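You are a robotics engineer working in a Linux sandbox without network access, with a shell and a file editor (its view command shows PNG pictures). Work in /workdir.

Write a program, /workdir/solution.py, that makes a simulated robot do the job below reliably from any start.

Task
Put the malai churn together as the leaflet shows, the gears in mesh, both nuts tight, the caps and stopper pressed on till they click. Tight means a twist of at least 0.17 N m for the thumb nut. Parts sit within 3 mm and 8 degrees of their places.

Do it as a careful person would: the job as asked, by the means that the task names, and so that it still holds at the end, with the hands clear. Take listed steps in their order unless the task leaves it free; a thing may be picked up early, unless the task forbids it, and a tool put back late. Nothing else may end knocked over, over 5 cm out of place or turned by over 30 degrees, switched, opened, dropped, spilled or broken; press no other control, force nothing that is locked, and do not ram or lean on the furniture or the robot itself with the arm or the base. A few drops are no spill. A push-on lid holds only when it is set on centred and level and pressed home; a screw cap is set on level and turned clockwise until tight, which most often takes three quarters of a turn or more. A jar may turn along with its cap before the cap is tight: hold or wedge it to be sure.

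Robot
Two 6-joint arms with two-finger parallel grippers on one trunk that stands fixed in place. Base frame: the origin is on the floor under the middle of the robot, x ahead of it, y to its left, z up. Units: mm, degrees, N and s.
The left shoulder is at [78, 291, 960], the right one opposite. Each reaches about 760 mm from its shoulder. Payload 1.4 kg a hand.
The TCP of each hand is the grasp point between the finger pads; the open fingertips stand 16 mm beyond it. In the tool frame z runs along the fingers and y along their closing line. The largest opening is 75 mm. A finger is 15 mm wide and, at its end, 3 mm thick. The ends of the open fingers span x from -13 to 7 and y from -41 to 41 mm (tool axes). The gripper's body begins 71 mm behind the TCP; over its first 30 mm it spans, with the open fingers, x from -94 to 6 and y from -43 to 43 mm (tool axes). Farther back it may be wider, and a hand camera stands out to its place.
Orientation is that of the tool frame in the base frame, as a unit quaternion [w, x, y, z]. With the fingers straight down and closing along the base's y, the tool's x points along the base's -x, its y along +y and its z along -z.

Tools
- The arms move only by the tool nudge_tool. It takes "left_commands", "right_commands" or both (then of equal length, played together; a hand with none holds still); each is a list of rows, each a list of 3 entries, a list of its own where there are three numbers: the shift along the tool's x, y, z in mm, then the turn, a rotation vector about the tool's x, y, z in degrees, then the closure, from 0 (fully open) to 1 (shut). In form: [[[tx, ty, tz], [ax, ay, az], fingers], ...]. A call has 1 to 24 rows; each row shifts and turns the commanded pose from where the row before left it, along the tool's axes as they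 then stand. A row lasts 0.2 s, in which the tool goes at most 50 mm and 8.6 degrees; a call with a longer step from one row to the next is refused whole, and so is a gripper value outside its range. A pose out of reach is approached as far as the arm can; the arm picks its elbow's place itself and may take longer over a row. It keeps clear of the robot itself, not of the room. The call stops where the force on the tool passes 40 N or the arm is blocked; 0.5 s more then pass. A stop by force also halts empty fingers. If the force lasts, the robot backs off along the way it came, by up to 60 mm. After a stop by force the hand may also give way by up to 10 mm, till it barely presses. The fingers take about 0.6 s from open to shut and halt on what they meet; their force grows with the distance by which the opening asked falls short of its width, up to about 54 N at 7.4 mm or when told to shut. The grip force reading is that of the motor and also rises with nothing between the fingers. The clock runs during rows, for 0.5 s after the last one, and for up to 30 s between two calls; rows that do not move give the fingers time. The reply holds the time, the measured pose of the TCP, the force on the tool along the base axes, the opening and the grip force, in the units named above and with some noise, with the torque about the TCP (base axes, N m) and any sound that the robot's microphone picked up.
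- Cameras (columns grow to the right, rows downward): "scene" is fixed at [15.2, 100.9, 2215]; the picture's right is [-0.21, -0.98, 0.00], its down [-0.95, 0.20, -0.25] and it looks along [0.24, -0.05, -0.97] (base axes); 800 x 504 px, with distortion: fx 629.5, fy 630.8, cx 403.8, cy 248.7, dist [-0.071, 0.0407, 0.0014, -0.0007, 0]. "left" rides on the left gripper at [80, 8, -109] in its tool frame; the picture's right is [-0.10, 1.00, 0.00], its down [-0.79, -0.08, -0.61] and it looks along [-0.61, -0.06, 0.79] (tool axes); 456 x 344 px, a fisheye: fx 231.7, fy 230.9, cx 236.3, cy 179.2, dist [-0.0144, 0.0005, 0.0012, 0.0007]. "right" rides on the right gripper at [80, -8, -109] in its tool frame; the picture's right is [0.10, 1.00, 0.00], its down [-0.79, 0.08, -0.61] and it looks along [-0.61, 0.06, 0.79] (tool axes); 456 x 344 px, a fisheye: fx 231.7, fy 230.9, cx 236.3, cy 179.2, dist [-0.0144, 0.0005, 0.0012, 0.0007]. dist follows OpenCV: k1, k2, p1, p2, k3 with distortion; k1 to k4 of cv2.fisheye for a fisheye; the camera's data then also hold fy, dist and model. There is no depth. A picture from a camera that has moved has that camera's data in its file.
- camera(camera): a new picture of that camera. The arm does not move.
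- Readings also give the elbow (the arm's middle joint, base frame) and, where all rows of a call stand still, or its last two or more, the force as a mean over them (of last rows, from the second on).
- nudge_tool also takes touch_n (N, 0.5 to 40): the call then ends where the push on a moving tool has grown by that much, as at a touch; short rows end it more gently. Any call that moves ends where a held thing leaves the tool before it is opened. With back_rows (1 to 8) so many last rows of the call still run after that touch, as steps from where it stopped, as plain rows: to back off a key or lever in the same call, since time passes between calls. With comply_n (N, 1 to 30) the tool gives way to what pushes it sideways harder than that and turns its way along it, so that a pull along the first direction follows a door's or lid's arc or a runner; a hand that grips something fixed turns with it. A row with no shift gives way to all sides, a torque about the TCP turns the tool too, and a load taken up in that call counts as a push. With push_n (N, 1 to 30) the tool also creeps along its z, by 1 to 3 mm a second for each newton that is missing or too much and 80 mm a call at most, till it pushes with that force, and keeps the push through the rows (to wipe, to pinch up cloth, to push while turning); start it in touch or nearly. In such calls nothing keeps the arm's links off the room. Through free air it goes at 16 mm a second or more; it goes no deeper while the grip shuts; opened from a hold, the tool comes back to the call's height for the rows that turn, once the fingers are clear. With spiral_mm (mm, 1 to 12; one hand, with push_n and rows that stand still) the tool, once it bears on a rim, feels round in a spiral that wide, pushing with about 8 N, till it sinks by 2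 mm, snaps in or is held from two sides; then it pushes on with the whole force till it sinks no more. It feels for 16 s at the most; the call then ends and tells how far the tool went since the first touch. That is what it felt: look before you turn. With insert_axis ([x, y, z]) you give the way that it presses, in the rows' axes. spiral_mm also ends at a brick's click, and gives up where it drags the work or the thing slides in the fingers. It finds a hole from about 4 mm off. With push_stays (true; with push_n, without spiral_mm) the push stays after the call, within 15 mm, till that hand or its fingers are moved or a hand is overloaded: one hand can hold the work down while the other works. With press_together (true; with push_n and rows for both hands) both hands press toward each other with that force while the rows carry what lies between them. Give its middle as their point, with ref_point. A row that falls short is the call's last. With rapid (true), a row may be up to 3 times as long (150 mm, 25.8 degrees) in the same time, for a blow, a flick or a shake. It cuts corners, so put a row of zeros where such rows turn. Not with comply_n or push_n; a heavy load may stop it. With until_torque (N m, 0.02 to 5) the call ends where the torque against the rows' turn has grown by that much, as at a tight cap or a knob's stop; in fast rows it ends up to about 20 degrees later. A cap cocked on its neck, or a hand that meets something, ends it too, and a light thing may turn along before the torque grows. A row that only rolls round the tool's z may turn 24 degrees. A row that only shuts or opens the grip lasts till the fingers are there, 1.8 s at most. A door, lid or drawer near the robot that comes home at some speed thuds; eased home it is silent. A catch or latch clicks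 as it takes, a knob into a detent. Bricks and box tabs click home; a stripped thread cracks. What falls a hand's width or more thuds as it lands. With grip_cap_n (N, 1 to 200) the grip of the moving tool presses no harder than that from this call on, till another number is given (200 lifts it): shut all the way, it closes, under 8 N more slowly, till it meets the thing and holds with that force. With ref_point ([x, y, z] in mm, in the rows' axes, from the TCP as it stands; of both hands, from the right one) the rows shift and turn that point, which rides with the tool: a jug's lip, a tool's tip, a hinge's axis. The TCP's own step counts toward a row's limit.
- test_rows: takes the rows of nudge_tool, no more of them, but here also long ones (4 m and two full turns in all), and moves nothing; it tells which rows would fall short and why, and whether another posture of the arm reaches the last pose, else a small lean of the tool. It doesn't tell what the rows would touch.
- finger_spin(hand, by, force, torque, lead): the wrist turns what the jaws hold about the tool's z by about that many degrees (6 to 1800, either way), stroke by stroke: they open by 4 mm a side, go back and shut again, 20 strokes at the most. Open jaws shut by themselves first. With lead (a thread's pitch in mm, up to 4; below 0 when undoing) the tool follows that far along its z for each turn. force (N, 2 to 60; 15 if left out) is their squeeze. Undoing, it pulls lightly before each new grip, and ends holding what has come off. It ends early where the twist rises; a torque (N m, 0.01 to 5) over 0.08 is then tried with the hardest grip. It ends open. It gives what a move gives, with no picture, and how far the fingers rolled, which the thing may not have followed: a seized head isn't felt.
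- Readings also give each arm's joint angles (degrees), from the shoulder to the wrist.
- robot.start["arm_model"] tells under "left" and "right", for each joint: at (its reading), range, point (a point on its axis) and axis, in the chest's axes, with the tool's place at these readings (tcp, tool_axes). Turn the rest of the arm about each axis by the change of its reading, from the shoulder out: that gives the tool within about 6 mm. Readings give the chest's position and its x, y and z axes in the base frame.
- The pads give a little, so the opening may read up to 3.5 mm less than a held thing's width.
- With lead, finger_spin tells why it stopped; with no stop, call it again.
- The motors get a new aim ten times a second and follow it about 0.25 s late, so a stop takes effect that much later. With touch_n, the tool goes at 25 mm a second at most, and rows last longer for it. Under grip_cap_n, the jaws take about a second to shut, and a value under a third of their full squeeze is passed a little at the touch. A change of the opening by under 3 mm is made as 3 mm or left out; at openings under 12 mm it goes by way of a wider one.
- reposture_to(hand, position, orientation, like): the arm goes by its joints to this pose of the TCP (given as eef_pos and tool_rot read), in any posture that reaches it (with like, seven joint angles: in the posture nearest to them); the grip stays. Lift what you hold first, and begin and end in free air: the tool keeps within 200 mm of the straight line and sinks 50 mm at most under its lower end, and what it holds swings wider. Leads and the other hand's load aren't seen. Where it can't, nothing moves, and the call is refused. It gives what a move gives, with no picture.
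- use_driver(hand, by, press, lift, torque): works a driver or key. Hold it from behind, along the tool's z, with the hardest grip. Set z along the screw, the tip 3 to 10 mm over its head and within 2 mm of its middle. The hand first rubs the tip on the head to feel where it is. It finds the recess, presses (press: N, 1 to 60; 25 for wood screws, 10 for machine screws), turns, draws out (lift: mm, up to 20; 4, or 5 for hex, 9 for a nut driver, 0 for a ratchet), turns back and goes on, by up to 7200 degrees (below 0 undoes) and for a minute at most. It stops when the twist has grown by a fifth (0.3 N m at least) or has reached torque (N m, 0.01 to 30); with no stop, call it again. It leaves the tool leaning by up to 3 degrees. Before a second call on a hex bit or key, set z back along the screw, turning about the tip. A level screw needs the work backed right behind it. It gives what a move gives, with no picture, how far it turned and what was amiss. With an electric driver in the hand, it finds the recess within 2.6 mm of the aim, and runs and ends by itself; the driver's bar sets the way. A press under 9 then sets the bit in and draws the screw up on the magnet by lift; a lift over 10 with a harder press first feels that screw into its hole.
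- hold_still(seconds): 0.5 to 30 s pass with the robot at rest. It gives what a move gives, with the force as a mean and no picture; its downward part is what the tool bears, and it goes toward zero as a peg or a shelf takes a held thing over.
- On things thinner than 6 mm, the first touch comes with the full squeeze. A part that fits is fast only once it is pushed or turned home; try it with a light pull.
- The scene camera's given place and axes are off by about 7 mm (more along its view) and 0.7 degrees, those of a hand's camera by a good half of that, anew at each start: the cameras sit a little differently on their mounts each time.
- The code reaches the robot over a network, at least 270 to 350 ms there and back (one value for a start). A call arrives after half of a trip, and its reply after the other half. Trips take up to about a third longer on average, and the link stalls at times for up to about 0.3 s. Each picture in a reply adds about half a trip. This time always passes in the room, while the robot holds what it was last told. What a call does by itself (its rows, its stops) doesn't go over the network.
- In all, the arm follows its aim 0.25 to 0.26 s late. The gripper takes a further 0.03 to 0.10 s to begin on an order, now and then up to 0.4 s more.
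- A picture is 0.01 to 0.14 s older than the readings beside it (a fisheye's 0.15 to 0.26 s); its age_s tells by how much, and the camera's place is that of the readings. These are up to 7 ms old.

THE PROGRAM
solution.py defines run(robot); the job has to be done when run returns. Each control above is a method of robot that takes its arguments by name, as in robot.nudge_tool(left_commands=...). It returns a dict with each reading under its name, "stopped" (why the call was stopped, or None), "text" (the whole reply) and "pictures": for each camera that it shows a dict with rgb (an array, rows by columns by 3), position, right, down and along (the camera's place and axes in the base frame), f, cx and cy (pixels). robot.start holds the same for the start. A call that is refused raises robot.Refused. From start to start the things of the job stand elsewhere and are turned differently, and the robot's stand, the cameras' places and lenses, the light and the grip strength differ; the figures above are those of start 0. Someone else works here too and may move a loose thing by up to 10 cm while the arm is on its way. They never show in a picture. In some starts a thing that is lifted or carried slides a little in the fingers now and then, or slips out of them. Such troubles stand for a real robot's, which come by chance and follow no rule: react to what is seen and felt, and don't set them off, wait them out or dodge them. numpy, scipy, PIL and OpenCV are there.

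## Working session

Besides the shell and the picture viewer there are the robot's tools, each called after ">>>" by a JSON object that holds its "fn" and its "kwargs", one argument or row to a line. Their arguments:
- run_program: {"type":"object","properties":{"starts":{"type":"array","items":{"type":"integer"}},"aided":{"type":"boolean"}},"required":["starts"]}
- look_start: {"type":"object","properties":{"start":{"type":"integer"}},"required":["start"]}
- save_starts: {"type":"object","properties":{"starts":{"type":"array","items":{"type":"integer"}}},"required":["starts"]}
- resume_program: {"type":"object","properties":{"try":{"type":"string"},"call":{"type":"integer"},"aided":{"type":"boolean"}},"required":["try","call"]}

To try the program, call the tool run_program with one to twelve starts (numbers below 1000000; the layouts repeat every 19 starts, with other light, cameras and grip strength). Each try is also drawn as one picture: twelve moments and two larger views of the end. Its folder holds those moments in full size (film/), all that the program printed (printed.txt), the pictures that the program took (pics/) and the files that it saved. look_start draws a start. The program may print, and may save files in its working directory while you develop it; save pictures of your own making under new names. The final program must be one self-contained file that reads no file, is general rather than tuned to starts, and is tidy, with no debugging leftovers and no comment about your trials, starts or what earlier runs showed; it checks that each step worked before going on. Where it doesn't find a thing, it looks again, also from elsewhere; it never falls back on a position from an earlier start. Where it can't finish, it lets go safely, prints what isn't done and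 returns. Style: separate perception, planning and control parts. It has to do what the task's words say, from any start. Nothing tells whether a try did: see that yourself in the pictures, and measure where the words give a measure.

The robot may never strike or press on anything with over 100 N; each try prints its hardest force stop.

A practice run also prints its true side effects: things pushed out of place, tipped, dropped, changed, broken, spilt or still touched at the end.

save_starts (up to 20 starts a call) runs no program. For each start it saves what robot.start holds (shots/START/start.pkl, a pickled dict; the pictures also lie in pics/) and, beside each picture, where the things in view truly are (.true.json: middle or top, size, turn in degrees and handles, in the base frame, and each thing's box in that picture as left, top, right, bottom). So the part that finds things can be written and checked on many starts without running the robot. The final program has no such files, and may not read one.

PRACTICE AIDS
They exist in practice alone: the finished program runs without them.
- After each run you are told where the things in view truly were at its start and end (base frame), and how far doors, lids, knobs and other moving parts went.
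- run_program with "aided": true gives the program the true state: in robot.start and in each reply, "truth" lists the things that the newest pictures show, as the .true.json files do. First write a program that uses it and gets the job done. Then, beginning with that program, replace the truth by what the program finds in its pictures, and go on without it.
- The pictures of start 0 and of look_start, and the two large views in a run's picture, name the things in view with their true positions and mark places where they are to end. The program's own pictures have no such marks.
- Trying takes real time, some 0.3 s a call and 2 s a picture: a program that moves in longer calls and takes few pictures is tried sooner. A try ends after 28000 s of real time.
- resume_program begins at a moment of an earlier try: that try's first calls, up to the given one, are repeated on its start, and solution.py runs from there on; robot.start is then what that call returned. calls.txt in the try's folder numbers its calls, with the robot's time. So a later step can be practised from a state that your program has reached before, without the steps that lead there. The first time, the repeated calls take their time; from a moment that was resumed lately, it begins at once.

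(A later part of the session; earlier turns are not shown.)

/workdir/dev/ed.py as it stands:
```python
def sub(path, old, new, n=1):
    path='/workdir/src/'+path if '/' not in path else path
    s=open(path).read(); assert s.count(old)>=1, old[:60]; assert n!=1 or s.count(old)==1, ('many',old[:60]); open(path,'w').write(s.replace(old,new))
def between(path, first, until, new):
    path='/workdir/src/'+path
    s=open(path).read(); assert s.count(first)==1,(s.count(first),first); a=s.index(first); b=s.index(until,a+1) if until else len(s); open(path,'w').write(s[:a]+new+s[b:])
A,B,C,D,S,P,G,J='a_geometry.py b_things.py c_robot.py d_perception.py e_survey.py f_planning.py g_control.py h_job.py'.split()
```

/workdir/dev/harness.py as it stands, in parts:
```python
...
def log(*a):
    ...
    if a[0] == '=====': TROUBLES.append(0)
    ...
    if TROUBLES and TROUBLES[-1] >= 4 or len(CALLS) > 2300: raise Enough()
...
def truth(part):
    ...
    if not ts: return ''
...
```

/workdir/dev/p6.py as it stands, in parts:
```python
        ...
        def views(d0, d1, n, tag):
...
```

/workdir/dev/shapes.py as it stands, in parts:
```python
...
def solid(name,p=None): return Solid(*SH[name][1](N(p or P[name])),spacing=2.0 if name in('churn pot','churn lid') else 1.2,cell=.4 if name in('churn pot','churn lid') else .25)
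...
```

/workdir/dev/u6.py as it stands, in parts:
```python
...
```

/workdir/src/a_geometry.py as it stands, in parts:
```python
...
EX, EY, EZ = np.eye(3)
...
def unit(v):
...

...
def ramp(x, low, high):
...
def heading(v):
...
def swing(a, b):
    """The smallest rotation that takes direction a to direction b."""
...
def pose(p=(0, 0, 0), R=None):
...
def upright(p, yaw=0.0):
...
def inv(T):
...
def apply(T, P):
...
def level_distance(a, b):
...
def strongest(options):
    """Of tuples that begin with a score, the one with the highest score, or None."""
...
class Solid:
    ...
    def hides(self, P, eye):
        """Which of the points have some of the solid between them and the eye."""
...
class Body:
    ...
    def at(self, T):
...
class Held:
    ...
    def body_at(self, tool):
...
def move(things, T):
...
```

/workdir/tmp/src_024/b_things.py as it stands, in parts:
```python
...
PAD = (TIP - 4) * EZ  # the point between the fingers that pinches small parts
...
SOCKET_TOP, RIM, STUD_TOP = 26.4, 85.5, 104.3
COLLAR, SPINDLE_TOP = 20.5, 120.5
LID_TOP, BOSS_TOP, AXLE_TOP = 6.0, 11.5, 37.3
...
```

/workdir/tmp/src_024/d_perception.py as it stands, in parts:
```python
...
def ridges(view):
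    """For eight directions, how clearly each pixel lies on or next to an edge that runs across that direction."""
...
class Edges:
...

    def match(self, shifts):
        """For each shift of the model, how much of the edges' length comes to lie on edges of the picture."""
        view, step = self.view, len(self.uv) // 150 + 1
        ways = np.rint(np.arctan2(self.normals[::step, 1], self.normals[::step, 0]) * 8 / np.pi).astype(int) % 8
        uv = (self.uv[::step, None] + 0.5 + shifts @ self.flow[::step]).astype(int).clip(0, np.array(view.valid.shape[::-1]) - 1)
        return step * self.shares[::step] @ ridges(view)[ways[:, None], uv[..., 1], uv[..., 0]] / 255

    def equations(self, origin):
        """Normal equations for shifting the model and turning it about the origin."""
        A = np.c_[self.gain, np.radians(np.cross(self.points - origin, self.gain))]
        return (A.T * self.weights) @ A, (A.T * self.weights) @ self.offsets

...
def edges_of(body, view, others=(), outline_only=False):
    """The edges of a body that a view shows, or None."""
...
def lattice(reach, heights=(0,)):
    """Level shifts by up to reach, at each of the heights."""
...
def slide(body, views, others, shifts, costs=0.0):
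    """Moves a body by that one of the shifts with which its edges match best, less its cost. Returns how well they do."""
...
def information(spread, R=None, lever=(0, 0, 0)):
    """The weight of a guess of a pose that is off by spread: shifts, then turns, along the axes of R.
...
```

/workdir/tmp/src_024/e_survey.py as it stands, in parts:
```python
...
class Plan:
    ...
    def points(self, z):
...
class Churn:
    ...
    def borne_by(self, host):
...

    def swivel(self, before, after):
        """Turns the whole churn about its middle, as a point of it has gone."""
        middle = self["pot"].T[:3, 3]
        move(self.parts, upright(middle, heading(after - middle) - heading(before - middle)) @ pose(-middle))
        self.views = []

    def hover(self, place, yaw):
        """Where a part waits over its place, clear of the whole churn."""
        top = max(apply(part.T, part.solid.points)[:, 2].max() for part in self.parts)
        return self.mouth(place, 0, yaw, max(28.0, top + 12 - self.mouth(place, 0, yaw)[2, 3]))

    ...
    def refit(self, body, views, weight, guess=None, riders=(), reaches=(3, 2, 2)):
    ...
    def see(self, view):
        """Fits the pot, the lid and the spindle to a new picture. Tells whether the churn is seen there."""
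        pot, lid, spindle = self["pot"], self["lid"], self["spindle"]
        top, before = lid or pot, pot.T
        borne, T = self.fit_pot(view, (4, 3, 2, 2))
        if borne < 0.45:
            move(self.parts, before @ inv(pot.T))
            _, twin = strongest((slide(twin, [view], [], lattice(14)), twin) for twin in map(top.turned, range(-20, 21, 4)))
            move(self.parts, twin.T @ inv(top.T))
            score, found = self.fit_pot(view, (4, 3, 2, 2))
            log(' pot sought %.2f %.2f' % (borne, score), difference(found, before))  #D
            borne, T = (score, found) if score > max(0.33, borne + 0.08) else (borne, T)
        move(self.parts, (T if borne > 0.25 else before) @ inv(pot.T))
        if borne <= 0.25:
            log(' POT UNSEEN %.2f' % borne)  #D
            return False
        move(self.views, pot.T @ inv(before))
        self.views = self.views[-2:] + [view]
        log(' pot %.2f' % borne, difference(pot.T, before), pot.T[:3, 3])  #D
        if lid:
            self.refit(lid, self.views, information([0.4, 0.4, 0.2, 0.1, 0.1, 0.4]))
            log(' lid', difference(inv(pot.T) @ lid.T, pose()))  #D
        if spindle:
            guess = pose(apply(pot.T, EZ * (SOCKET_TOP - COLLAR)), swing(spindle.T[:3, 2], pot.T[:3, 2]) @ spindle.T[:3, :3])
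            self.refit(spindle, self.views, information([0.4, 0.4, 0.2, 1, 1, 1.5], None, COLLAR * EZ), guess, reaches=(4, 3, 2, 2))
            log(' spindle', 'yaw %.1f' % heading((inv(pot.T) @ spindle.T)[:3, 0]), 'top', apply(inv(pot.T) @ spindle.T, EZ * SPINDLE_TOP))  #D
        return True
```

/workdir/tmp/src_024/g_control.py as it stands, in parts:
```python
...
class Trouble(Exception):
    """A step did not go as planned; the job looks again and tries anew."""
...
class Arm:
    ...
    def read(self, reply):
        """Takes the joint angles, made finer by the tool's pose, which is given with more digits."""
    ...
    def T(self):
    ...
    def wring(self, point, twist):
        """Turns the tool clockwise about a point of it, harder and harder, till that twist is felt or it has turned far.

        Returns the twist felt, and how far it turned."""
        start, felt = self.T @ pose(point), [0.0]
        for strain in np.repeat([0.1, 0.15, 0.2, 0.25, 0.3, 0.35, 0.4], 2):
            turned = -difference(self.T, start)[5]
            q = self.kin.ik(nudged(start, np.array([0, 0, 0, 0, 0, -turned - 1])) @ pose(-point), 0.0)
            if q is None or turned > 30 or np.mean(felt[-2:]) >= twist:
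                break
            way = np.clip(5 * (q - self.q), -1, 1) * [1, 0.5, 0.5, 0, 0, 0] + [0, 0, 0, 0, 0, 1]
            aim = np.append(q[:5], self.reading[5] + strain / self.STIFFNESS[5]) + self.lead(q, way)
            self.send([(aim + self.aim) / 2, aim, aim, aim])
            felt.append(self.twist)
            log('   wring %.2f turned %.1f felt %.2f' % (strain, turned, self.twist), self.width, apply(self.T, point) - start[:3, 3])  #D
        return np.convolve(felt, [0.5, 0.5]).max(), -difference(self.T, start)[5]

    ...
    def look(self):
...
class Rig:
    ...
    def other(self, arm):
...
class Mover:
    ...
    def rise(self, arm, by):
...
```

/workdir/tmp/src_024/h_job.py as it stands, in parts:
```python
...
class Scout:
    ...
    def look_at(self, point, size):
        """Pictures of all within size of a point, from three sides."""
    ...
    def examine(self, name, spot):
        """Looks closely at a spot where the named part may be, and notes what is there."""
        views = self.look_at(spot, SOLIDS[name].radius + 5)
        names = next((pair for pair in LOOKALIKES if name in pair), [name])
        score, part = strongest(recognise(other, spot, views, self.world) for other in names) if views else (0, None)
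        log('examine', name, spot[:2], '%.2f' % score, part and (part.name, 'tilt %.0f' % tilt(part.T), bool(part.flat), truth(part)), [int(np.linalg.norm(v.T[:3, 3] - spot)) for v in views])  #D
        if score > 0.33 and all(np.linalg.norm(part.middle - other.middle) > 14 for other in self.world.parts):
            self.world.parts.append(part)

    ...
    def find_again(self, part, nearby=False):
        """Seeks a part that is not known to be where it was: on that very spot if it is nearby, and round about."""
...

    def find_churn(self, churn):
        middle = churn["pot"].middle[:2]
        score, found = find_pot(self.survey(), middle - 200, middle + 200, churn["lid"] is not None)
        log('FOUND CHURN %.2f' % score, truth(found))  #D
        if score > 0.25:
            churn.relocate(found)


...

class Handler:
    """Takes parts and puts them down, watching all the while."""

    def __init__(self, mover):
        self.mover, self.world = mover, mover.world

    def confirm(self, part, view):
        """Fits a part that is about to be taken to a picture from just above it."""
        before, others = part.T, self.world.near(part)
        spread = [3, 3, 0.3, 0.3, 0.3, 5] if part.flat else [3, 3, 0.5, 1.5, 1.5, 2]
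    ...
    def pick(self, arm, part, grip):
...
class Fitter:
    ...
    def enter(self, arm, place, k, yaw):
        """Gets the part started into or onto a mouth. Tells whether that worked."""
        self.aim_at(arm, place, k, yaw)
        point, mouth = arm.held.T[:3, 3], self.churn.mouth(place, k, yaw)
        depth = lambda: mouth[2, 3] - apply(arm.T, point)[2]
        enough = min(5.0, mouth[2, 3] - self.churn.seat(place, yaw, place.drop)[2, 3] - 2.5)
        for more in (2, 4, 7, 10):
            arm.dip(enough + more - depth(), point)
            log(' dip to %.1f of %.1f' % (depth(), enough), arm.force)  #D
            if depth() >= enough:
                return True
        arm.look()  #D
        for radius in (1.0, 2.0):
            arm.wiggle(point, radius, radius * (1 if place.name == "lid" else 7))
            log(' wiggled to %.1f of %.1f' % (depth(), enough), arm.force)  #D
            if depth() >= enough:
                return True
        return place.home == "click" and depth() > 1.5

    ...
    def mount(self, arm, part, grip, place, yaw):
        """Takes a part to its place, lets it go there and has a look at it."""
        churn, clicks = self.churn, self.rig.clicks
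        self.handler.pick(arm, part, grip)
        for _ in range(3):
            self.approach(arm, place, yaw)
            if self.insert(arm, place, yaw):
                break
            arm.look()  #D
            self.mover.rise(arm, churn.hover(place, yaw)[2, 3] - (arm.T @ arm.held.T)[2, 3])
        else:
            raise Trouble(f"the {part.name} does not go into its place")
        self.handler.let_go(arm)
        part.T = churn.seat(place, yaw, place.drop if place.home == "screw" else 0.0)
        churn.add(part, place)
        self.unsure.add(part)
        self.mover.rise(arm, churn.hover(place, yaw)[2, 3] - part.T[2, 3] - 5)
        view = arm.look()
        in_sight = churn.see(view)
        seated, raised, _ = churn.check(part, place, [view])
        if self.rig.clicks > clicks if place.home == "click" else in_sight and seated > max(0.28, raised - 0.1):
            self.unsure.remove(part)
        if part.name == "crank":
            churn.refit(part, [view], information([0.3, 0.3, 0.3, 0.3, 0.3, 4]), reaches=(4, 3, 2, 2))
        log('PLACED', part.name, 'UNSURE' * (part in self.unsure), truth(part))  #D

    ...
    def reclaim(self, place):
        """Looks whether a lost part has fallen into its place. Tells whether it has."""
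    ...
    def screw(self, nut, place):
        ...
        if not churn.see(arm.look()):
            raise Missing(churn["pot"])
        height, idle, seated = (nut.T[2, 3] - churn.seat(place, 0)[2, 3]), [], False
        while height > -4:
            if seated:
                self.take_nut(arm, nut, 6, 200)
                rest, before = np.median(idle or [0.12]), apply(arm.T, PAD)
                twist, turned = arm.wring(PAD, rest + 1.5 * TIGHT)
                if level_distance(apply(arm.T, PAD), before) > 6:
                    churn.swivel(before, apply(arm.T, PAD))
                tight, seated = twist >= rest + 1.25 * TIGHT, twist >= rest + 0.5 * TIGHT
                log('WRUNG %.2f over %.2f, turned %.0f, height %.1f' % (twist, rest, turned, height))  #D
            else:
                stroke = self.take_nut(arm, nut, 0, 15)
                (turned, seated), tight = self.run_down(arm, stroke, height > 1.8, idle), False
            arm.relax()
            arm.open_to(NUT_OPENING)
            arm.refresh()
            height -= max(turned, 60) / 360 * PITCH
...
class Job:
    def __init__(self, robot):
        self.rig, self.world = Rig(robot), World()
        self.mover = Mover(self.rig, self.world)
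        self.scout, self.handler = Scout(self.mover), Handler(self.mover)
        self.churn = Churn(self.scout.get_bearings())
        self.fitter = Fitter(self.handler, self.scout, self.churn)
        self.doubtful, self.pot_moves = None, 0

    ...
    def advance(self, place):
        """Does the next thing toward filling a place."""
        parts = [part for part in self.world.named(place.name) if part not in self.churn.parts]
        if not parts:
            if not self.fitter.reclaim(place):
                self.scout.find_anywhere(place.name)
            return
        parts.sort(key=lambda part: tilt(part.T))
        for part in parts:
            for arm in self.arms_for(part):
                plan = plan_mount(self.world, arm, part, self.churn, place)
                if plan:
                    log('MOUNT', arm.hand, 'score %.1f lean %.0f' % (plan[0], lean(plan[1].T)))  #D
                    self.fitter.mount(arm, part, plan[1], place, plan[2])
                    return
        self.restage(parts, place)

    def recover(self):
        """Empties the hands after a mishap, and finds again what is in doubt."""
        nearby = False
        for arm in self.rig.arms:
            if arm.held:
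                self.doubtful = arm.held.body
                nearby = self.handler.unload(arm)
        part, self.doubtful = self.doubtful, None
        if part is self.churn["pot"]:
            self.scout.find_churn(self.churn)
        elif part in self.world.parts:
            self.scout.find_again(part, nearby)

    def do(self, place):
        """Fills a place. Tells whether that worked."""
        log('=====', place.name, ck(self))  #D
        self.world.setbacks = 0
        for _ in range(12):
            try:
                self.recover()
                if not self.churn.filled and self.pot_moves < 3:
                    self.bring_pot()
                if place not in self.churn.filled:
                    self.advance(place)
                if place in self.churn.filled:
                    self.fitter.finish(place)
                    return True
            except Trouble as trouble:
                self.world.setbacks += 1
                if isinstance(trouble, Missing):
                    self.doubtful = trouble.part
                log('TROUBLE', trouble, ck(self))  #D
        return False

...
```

```bash
cd /workdir && sed -n '135,253p' src/e_survey.py; python3 dev/u6.py 024_start9 125 "axle cap" 314 -167 | tail -5
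```

```text
def blanked(image, view, bodies):
    """The image with NaN where the bodies are."""
    mask = np.zeros(image.shape, np.uint8)
    for body in bodies:
        X = apply(inv(view.T) @ body.T, body.solid.points[::3])
        if X[:, 2].min() > 0:
            fill_hull(mask, view.pixels(X), 1)
    return np.where(cv2.dilate(mask, np.ones((3, 3), np.uint8)), np.float32("nan"), image)


def sightings(views, world, name=None):
    """Places where the views show something new that is like the named part, or like anything; the clearest first."""
    plan, patch, scores = Plan((60, -700), (850, 700), 2.5), KINDS[name].patch if name else 12, []
    images = {view: blanked(view.tint(KINDS[name].colour) if name else steepness(view), view, world.parts) for view in views}
    for level in (BOARD_TOP + 5, TABLE + 5):
        image, known = plan.mosaic(views, level, images.get)
        scores.append(plan.contrast(image, known, circle(patch), circle(1.3 * patch + 14)) * known)
    off_board = world.board_distance(plan.points(TABLE + 5))
    shade = ramp(level_distance(plan.xy, world.named("pot")[0].middle), 85, 70)
    score = np.where(off_board < 0, scores[0], np.maximum(*scores)) * world.on_table(plan.xy)
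    score *= (1 - 0.5 * ramp(off_board, 50, 150)) * (1 - 0.6 * shade)
    for _ in range(8):
        clarity, xy = plan.peak(score)
        if clarity > 0.08:
            yield np.array([*xy, BOARD_TOP + 5])
        score[level_distance(plan.xy, xy) < patch + 9] = 0


def centred(spot, views, name):
    """The middle of the part's coloured patch at a spot."""
    kind, reach = KINDS[name], SOLIDS[name].radius
    plan = Plan(spot[:2] - 1.6 * reach, spot[:2] + 1.6 * reach, max(1.0, reach / 20))
    tint, _ = plan.mosaic(views, spot[2], lambda view: view.tint(kind.colour))
    xy = spot[:2]
    for _ in range(4):
        weights = tint * (np.linalg.norm(plan.xy - xy, axis=2) < 1.1 * reach)
        xy = (np.tensordot(weights, plan.xy, 2) + xy) / (weights.sum() + 1)
    return np.array([*xy, spot[2]])


def ways_to_lie(name, spot, world):
    """The part in each pose in which it may rest at a spot, with the heights by which that pose may be off."""
    kind, solid = KINDS[name], SOLIDS[name]
    faces = [rot(EZ * yaw) @ rot(EX * flip) for yaw in kind.yaws for flip in (0, 180)[:1 if kind.two_faced else 2]]
    sides = [rot(EZ * yaw) @ R for R in kind.sides for yaw in range(0, 180 if kind.two_faced else 360, 20)]
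    for level, R in itertools.product(set(world.ground(spot + lattice(1) * 7)), faces + sides):
        T = pose([*(spot - R @ kind.centre)[:2], level - (solid.points @ R[2]).min()], R)
        yield Body(name, solid, T, abs(R[2, 2]) > 0.999), (0,)
    for outward, face, angle in itertools.product(world.ledges(spot, solid.radius), faces, kind.leans):
        R = rot(np.cross(EZ, outward) * angle) @ face
        P = apply(pose(spot - R @ kind.centre, R), solid.points)
        yield Body(name, solid, pose(spot - R @ kind.centre + EZ * (world.ground(P) - P[:, 2]).max(), R), False), (-5, -2.5, 0, 2.5)


def likeness(body, views, others):
    """How well the body's silhouette covers its colour in the views (0 to 1)."""
    both, either, into = 0.0, 1.0, inv(body.T)
    steps = np.linspace(-1, 1, 27)
    disc = np.array([(a, b) for a in steps for b in steps if a * a + b * b <= 1])
    for view in views:
        eye = view.T[:3, 3]
        distance = np.linalg.norm(body.middle - eye)
        uv = view.project(body.middle) + disc * (body.solid.radius + 4) * view.focal / distance
        uv = uv[view.shows(uv)]
        if len(uv):
            ends = eye + view.rays(uv) * (distance + body.solid.radius)
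            covered = body.solid.hides(apply(into, ends), apply(into, eye))
            tint = sample(view.tint(KINDS[body.name].colour), uv[:, None])[:, 0]
            for other in others:
                tint[other.solid.hides(apply(inv(other.T), ends), apply(inv(other.T), eye)) & ~covered] = 0
            both, either = both + tint @ covered, either + np.maximum(tint, covered).sum()
    return both / either


def hollowness(body, views):
    """How much darker the body's holes look than their rims (-1 to 1)."""
    total = 0.0
    for view, (z, r) in itertools.product(views, KINDS[body.name].holes):
        facing = unit(view.T[:3, 3] - apply(body.T, EZ * z)) @ body.T[:3, 2] * (1 if z else -1)
        rings = np.array([np.c_[circle(radius, n=12), np.full(12, z)] for radius in (r / 2, r + 1.7)])
        hole, rim = np.log(sample(view.light, view.project(apply(body.T, rings))).mean(2) + 50)
        total += ramp(facing, 0.2, 0.6) * np.clip(np.quantile(rim, 0.3) - np.median(hole), -1, 1)
    return total / len(views)


def overturned(body):
    return body.at(body.T @ pose(2 * KINDS[body.name].centre, rot(EX * 180)))


def recognise(name, spot, views, world):
    """The named part as it best fits the views at a spot, and a score for that (0 to 1)."""
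    kind, spot = KINDS[name], centred(spot, views, name)
    parts = [part for part in world.parts if part.distance(spot[None])[0] < SOLIDS[name].radius + 20]
    others, guesses = parts + world.boards, []

    def merit(body):
        afloat = ramp(abs(world.ground_gap(body)), 1.5, 7)
        return likeness(body, views, parts) / 3 + 0.12 * (hollowness(body, views) - afloat) + 0.03 * body.flat

    def fitted(body, reaches=(4, 3, 3, 2, 2)):
        borne = fit(body, views, FLAT if body.flat else LOOSE, others, reaches)
        return 2 / 3 * borne + merit(body), body

    for body, heights in ways_to_lie(name, spot, world):
        guesses.append((slide(body, views, others, lattice(9, heights)) + merit(body), body))
    guesses = [body for _, body in sorted(guesses, key=lambda guess: -guess[0])]
    score, body = strongest(map(fitted, guesses[:6] + [body for body in guesses[6:] if body.flat][:2]))
    if not body.flat and not kind.two_faced:
        score, body = strongest([(score, body), fitted(overturned(body))])
    if kind.twins:
        _, twin = strongest((support(twin, views, others), twin) for twin in map(body.turned, kind.twins))
        body.T = twin.T
        score, _ = fitted(body, (2, 2))
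    return score, overturned(body) if kind.two_faced and tilt(body.T) > 90 else body


# ======================================================================================================
# Perception: the part in the hand, and the churn as it grows
# ======================================================================================================
0.31410905167467074 [ 312.5  -164.51  749.95] 88.2087233122989 False [15.37] [740.]
```

View /workdir/tmp/a.png

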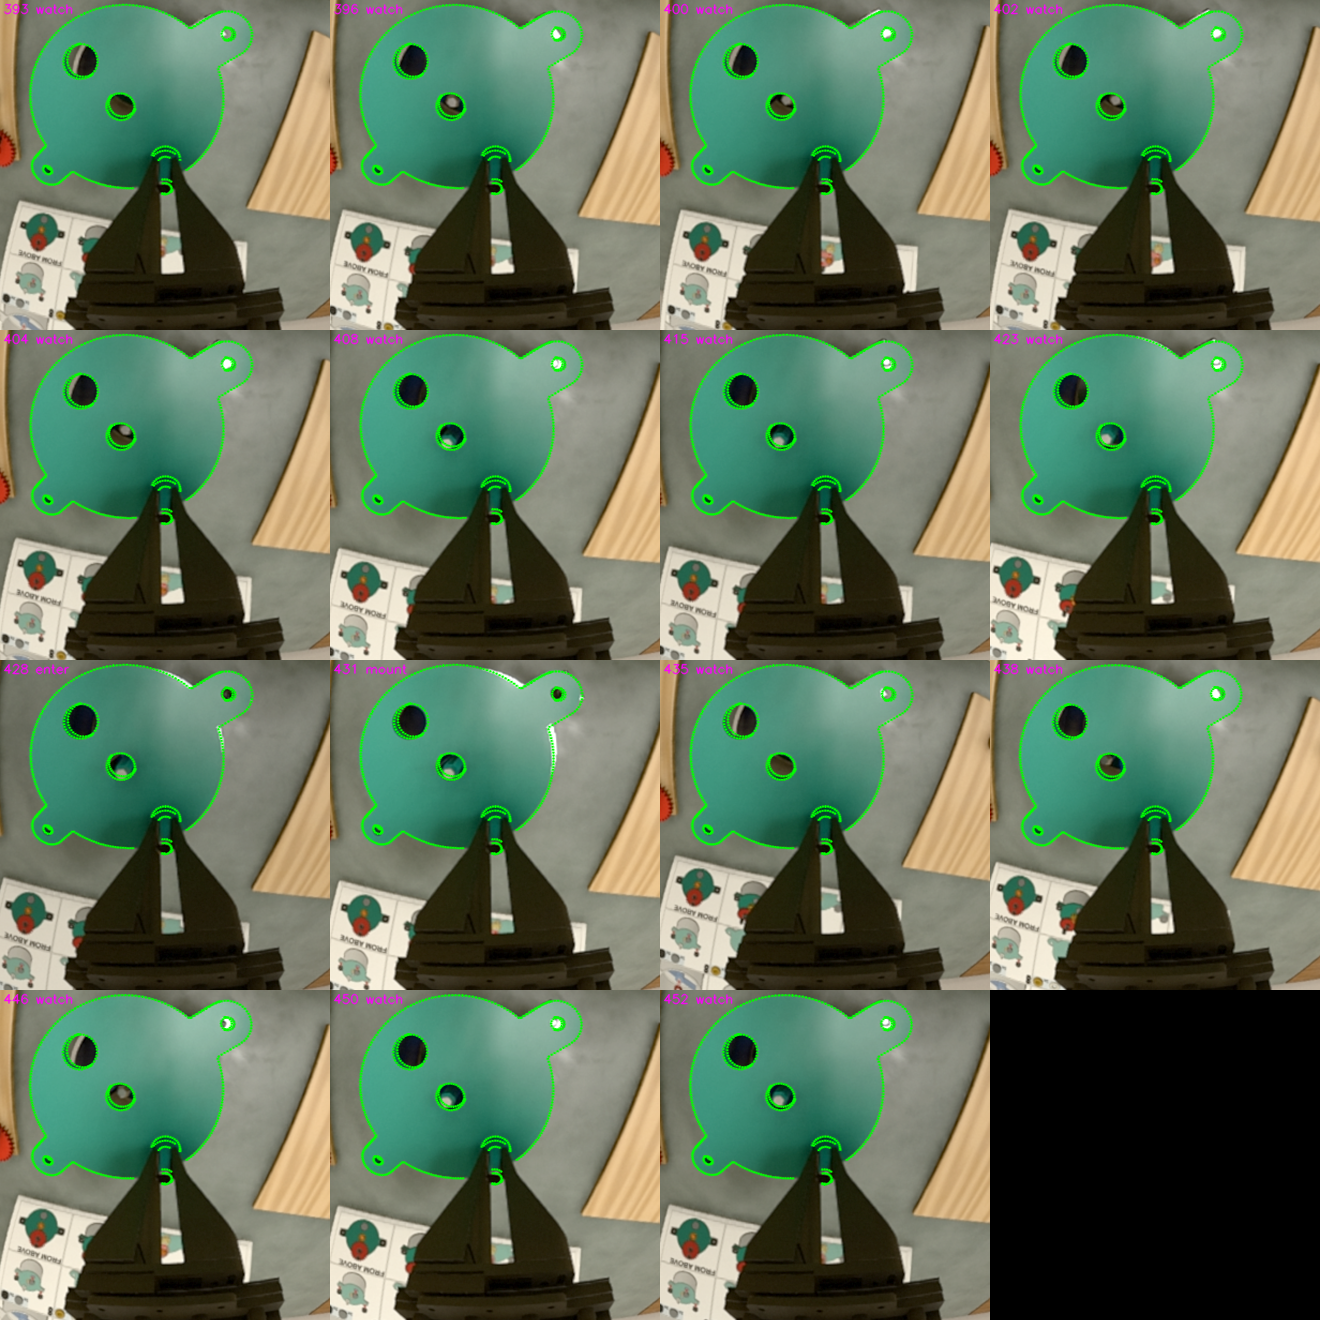

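```bash
cd /workdir && cat dev/u6.py; ls -t tmp/*.png | head -2; sed -n '24,45p' src/d_perception.py; sed -n '58,90p' src/b_things.py
```

```text
exec(open('/workdir/dev/off.py').read())
r,c,name=sys.argv[1],int(sys.argv[2]),sys.argv[3]; spot=np.array([float(sys.argv[4]),float(sys.argv[5]),755])
L=load_run(r); f=sorted(glob.glob(L['path']+'/ck_*.pkl'),key=lambda f:int(f.split('_')[-1][:-4]))[0]
job=load_ck(f); W=job.world; W.parts=W.parts[:3]
for a,b in zip(L['rig'].arms,job.rig.arms): a.white=b.white; a.kin.errors=b.kin.errors
V=[view_of(L,l,True) for l in [l for l in L['looks'] if l['call']<=c][-3:]]
s,b=recognise(name,spot,V,W); print(s,b.middle,tilt(b.T),b.flat,W.ledge_distance(b.middle[None]),W.ground(b.middle[None]))
sheet([zoom(v,b.middle,b.solid.radius+8,260,bs,gain=1.3) for v in V for bs in ([],[b])],6,'u2')
tmp/u2.png
tmp/a.png
def tints(light):
    """Maps of the colours that matter, from a picture in linear light in which the bare table is 1."""
    r, g, b = cv2.split(cv2.pow(light.astype(np.float32) / 5, 1 / 2.2))
    grey = (r + g + b) / 3
    small = cv2.resize(np.uint8(np.clip(200 * grey, 0, 255)), None, fx=0.25, fy=0.25, interpolation=cv2.INTER_AREA)
    bright = np.log((grey + 0.03) / (cv2.resize(cv2.medianBlur(small, 25), grey.shape[::-1]) / np.float32(200) + 0.03))
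    u, v = (r - g) / (3 * grey + 0.12), (b - g) / (3 * grey + 0.12)
    red, blue = ramp(u + 1.5 * v, 0.06, 0.14) * ramp(u, 0.08, 0.14), ramp(v, 0.06, 0.12)
    orange, yellow = ramp(u + 0.55 * v, 0.08, 0.12) * (1 - red), ramp(-v - 1.1 * u, 0, 0.05) * ramp(-v, 0.09, 0.15)
    dull = ramp(u, 0.075, 0.05) * ramp(np.abs(v), 0.07, 0.045)
    soft_u, soft_v = (cv2.GaussianBlur(c, (0, 0), 1.0) for c in (u, v))
    return {"red": red, "blue": blue, "orange": orange, "yellow": yellow, "teal": ramp(-u, 0.05, 0.11) * (1 - blue),
            "black": ramp(bright, -0.4, -0.7) * (1 - np.maximum.reduce([red, blue, orange, yellow])),
            "white": ramp(bright, 0.1, 0.3) * dull * ramp(u, 0.005, 0.015), "paper": ramp(grey, 0.5, 0.65) * ramp(u, 0.01, 0.02) * dull,
            "grey": ramp(soft_u + soft_v, 0.008, 0.02) * dull * ramp(bright, -0.9, -0.6), "table": ramp(np.abs(soft_u), 0.024, 0.012)}


@functools.lru_cache(maxsize=48)
def tint_of(view, colour):
    return np.uint8(255 * tints(view.light / view.arm.white)[colour])


    "axle cap": cap(9.1, 6.3),
}


class Kind:
    """How a loose part looks and may lie.

    patch: the radius of its coloured patch; height: that of its middle; yaws: turns to try when it stands;
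    twins: turns that leave its outline alike; sides: tilts at which it lies on level ground; leans: tilts at which it
    may rest on a board's edge; rights: the tilt from which it surely falls back onto its foot; holes: the height and
    radius of each mouth that looks dark."""

    def __init__(self, colour, patch, height, yaws=(0,), twins=(), sides=(90,), leans=(15, 28, 40, 54, 68), rights=20,
                 holes=(), two_faced=False, bladed=False):
        self.colour, self.patch, self.centre, self.yaws, self.twins = colour, patch, EZ * height, yaws, twins
        self.sides = [rot(EY * a) @ rot(EX * 90 * bladed) for a in sides]
        self.leans, self.rights, self.holes, self.two_faced, self.bladed = leans, rights, holes, two_faced, bladed


KINDS = {
    "lid": Kind("teal", 55, 4, range(0, 180, 10), (0, 180), (), (8,), 10),
    "crank": Kind("red", 30, 5, (0, 7), [k * 360 / 26 for k in range(26)], (), (9, 16)),
    "paddle": Kind("blue", 13, 9.15, range(0, 180, 10), (), (11.7, 0, -11.7), (12, 30), 35, two_faced=True, bladed=True),
    "spacer": Kind("red", 10, 4, rights=35, two_faced=True),
    "gear": Kind("yellow", 12, 8, (0, 18), range(0, 180, 36), (90, 122), rights=30),
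    "bush": Kind("yellow", 12, 9, sides=(90, 58.5)),
    "nut": Kind("black", 11, 9.7, sides=(90, 40.4), holes=[(0, 4), (15.1, 4)]),
    "axle cap": Kind("black", 11, 7.5, holes=[(0, 5.2)]),
    "spindle cap": Kind("orange", 8, 7.5, holes=[(0, 5.2)]),
    "stopper": Kind("grey", 12, 10, sides=(90, 63.4)),
    "ring": Kind("white", 11, 2, rights=35, two_faced=True),
}
LOOKALIKES = [("gear", "bush"), ("nut", "axle cap"), ("stopper", "ring")]
```

View /workdir/tmp/u2.png

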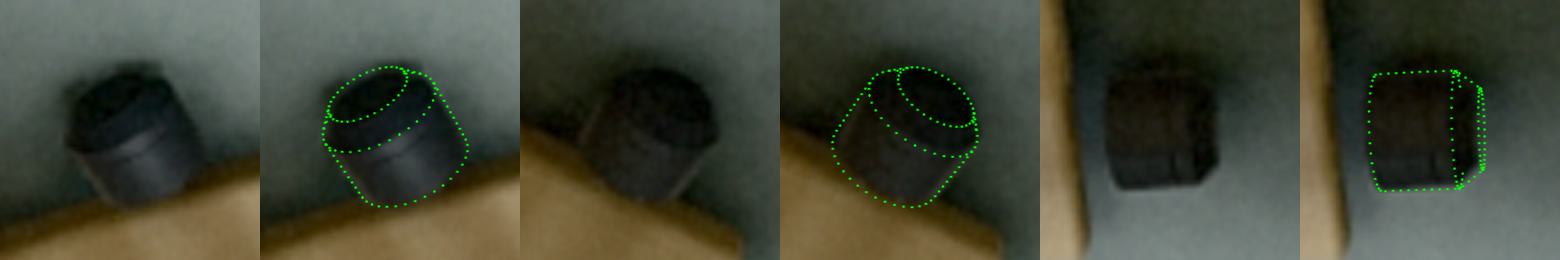

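```bash
cd /workdir && cat > /tmp/e1.py <<'EOF'
exec(open('/workdir/dev/ed.py').read())
between(S,"    def swivel(self, before, after):","    def hover(",'''    def follow_nut(self, view, before, after, turned):
        """Finds the churn again after a nut has been taken from before to after, and turned clockwise by that much."""
        lid, shift = self["lid"], (after - before) * [1, 1, 0]
        twins = [lid.at(upright(before + shift, -angle) @ pose(-before) @ lid.T) for angle in range(0, round(turned) + 4, 2)]
        _, twin = strongest((slide(twin, [view], [], lattice(3)), twin) for twin in twins)
        move(self.parts, twin.T @ inv(lid.T))
        self.views = []

''')
sub(S,"max(28.0, top + 12 -","max(33.0, top + 12 -")
sub(S,'''        self.views = self.views[-2:] + [view]
''','''        self.views = (self.views if lid else self.views[:1] + self.views[1:][-1:])[-2:] + [view]
''')
between(S,'''            guess = pose(apply(pot.T, EZ * (SOCKET_TOP - COLLAR))''',"        return True",'''            self.see_spindle(0 if self["bush"] else 3 if lid else 7)
''')
s=open(S).read().rstrip('\n')
s+='''

    def see_spindle(self, play):
        """Fits the spindle, whose top can lean by play to any side. It is thought to stay unless the views tell otherwise."""
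        pot, spindle, lever = self["pot"], self["spindle"], SPINDLE_TOP - PIVOT
        group, pivot = [spindle, *self.borne_by(spindle)], apply(pot.T, EZ * (SOCKET_TOP - COLLAR + PIVOT))
        top, before = pivot + lever * pot.T[:3, 2], apply(spindle.T, EZ * SPINDLE_TOP)
        leaning = lambda to: pose(pivot, swing(spindle.T[:3, 2], unit(to - pivot)) @ spindle.T[:3, :3]) @ pose(-EZ * PIVOT)
        move(group, leaning(top) @ inv(spindle.T))
        shifts = np.array([shift for shift in lattice(play) if np.linalg.norm(shift) <= play])
        scores = -2.0 * ramp(level_distance(top + shifts, before), 0.7, 3.5)
        for view, body in itertools.product(self.views, group):
            edges = edges_of(body, view, [part for part in self.parts if part is not body])
            if edges is not None:
                scores = scores + edges.match(shifts, (edges.points[:, 2] - pivot[2]) / lever)
        move(group, leaning(top + shifts[np.argmax(scores)]) @ inv(spindle.T))
        self.refit(spindle, self.views, information([0.3, 0.3, 0.2, 0.35, 0.35, 1.5], None, PIVOT * EZ))
        log(' spindle', 'yaw %.1f' % heading((inv(pot.T) @ spindle.T)[:3, 0]), 'top', (apply(spindle.T, EZ * SPINDLE_TOP) - top)[:2], shifts[np.argmax(scores)][:2], truth(spindle)[-24:])  #D
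'''
open(S,'w').write(s)
sub(B,"COLLAR, SPINDLE_TOP = 20.5, 120.5","PIVOT, COLLAR, SPINDLE_TOP = 10.0, 20.5, 120.5")
between(D,"    def match(self, shifts):","    def equations(",'''    def match(self, shifts, parts=1.0):
        """For each shift of the model, how much of the edges' length comes to lie on edges of the picture.

        Each point goes its part of the shift, and counts as much."""
        view, step = self.view, len(self.uv) // 150 + 1
        parts = np.broadcast_to(parts, len(self.uv))[::step]
        ways = np.rint(np.arctan2(self.normals[::step, 1], self.normals[::step, 0]) * 8 / np.pi).astype(int) % 8
        uv = self.uv[::step, None] + 0.5 + shifts @ self.flow[::step] * parts[:, None, None]
        uv = uv.astype(int).clip(0, np.array(view.valid.shape[::-1]) - 1)
        return step * (self.shares[::step] * parts) @ ridges(view)[ways[:, None], uv[..., 1], uv[..., 0]] / 255

''')
sub(D,'''    for other in others:
        into = inv(other.T)
        P, seen_from = apply(into @ body.T, solid.points[i]), apply(into, eye)
        i = i[~other.solid.hides(P + 1.8 * unit(seen_from - P), seen_from)]
''','''    for other in others:
        into = inv(other.T)
        P, seen_from = apply(into @ body.T, solid.points[i]), apply(into, eye)
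        i = i[~other.solid.hides(P + 1.8 * unit(seen_from - P), seen_from)]
    if view.held and view.held.body.solid is not solid or view.held and np.any(view.held.body_at(view.tool).T):
        pass
''') if False else None
sub(J,'''        if score > 0.33 and all(''','''        enough = max(0.25, 0.33 - 0.035 * self.world.setbacks) if part and part.name == name else 0.33
        if score > enough and all(''')
sub(J,'''            if not self.fitter.reclaim(place):
                self.scout''','''            if not self.fitter.reclaim(place):
                self.world.setbacks += 1
                self.scout''')
sub(J,'''        churn, clicks = self.churn, self.rig.clicks
        self.handler.pick(arm, part, grip)
''','''        churn, clicks = self.churn, self.rig.clicks
        self.handler.pick(arm, part, grip)
''')
sub(J,'''            arm.look()  #D
            self.mover.rise(arm, churn.hover''','''            arm.look()  #D
            churn.views = churn.views[:1] if part.name == "lid" else []
            self.mover.rise(arm, churn.hover''')
sub(J,'''        else:
            raise Trouble(f"the {part.name} does not go into its place")
''','''        else:
            raise Misfit(f"the {part.name} does not go into its place")
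''')
sub(J,'''class Handler:
''','''class Misfit(Trouble):
    """A part does not go into its place."""


class Handler:
''')
sub(J,'''    def find_churn(self, churn):
''','''    def inspect(self, churn):
        """Fits the churn anew to pictures of it from three sides."""
        churn.views = []
        if not any([churn.see(view) for view in self.look_at(apply(churn["pot"].T, EZ * RIM), 50)]):
            self.find_churn(churn)

    def find_churn(self, churn):
''')
sub(J,"self.doubtful, self.pot_moves = None, 0","self.doubtful, self.misfit, self.pot_moves = None, False, 0")
sub(J,'''            self.scout.find_again(part, nearby)

''','''            self.scout.find_again(part, nearby)
        if self.misfit:
            self.misfit = False
            self.scout.inspect(self.churn)

''')
sub(J,'''                self.world.setbacks += 1
                if isinstance(trouble, Missing):''','''                self.world.setbacks += 1
                self.misfit |= isinstance(trouble, Misfit)
                if isinstance(trouble, Missing):''')
sub(J,'''                if level_distance(apply(arm.T, PAD), before) > 6:
                    churn.swivel(before, apply(arm.T, PAD))
''','''                churn.follow_nut(arm.look(), before, apply(arm.T, PAD), turned)
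''')
sub(G,"if q is None or turned > 30 or np.mean(felt[-2:]) >= twist:","dragged = level_distance(apply(self.T, point), start[:3, 3]) > 7\n            if q is None or turned > 30 or dragged or np.mean(felt[-2:]) >= twist:")
EOF
python3 /tmp/e1.py; sed -n '72,134p' src/d_perception.py; grep -n "edges_of(\|cargo" src/*.py | cut -c1-170
```

```text
class View:
    """A picture of a hand camera, with the state of its arm at the time."""

    def __init__(self, picture, arm, strangers):
        self.light = cv2.GaussianBlur(LINEAR[picture["rgb"]], (0, 0), 0.6)
        self.focal, self.centre = np.array([picture["f"], picture["fy"]]), np.array([picture["cx"], picture["cy"]])
        self.lens = np.concatenate([np.asarray(picture["dist"], float)[::-1], [1.0]])
        self.arm, self.q, self.width, self.strangers = arm, arm.q.copy(), arm.width, strangers
        self.held, self.torques = arm.held, arm.kin.gravity(self.q)
        self.locate()
        self.mask_robot()

    def locate(self):
        self.T = self.arm.kin.fk(self.q, load=self.torques) @ self.arm.mount

    @property
    def tool(self):
        return self.T @ inv(self.arm.mount)

    def mask_robot(self):
        """Leaves valid what is neither the lens's rim, nor the own hand, nor the other arm."""
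        valid = np.zeros(self.light.shape[:2], np.uint8)
        cv2.circle(valid, tuple(np.rint(self.centre).astype(int).tolist()), 230, 1, -1)
        seen = lambda P: self.pixels(apply(inv(self.arm.mount), P))
        for side in (1, -1):
            rings = [seen([[x, side * (self.width / 2 + y), z] for x in (far, near) for y in (inner, outer)])
                     for z, far, near, inner, outer in FINGER]
            for a, b in zip(rings, rings[1:]):
                fill_hull(valid, np.vstack([a, b]), 0)
        fill_hull(valid, seen([[x, y, z] for x in (-90, 8) for y in np.linspace(-75, 75, 7) for z in (-64, -130)]), 0)
        X = apply(inv(self.T), self.strangers[:, :3])
        for x, r in zip(X, self.strangers[:, 3] * self.focal[0] / np.linalg.norm(X, axis=1)):
            if x[2] > 0:
                cv2.circle(valid, tuple(np.rint(self.pixels(x)).astype(int).tolist()), int(1.15 * r) + 3, 0, -1)
        self.valid = cv2.erode(valid, np.ones((3, 3), np.uint8), borderValue=0, borderType=cv2.BORDER_CONSTANT)

    def tint(self, colour):
        """How much each pixel looks like the colour (0 to 1)."""
        return tint_of(self, colour) / np.float32(255)

    def pixels(self, X):
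        r = np.maximum(np.hypot(X[..., 0], X[..., 1]), 1e-9)
        t = np.arctan2(r, X[..., 2])
        return X[..., :2] * (t * np.polyval(self.lens, t * t) / r)[..., None] * self.focal + self.centre

    def project(self, P):
        return self.pixels(apply(inv(self.T), P))

    def rays(self, uv):
        e = (np.asarray(uv, float) - self.centre) / self.focal
        t = bent = np.maximum(np.linalg.norm(e, axis=-1, keepdims=True), 1e-9)
        for _ in range(3):
            t = bent / np.polyval(self.lens, t * t)
        return np.concatenate([e / bent * np.sin(t), np.cos(t)], -1) @ self.T[:3, :3].T

    def on_level(self, uv, z):
        d = self.rays(uv)
        return self.T[:3, 3] + d * (z - self.T[2, 3]) / np.minimum(d[..., 2:], -1e-3)

    def shows(self, uv):
        ij = np.rint(uv).astype(int)
        return self.valid[ij[..., 1].clip(0, len(self.valid) - 1), ij[..., 0].clip(0, self.valid.shape[1] - 1)] > 0

src/d_perception.py:192:def edges_of(body, view, others=(), outline_only=False):
src/d_perception.py:210:    seen = [edges_of(body, view, others) for view in views]
src/d_perception.py:223:    seen = [edges for edges in (edges_of(body, view, others) for view in views) if edges]
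src/d_perception.py:255:            cargo = [view.held.body_at(view.tool)] if view.held and view.held.body is not body else []
src/d_perception.py:257:                edges = edges_of(member, view, [o for o in others if o is not member] + cargo)
src/d_perception.py:311:            edges = edges_of(mark, view, [o for o in others if o is not mark], bool(woods) and reach > 3)
src/f_planning.py:96:        self.ignore, self.cargo = list(ignore), np.zeros((0, 4))
src/f_planning.py:100:            self.cargo = np.c_[points, np.zeros(len(points))]
src/f_planning.py:108:        hand = np.vstack([carried(T, self.hand)] + [carried(T, self.cargo)] * laden)Traceback (most recent call last):
  File "/tmp/e1.py", line 17, in <module>
    s=open(S).read().rstrip('\n')
      ~~~~^^^
FileNotFoundError: [Errno 2] No such file or directory: 'e_survey.py'
```

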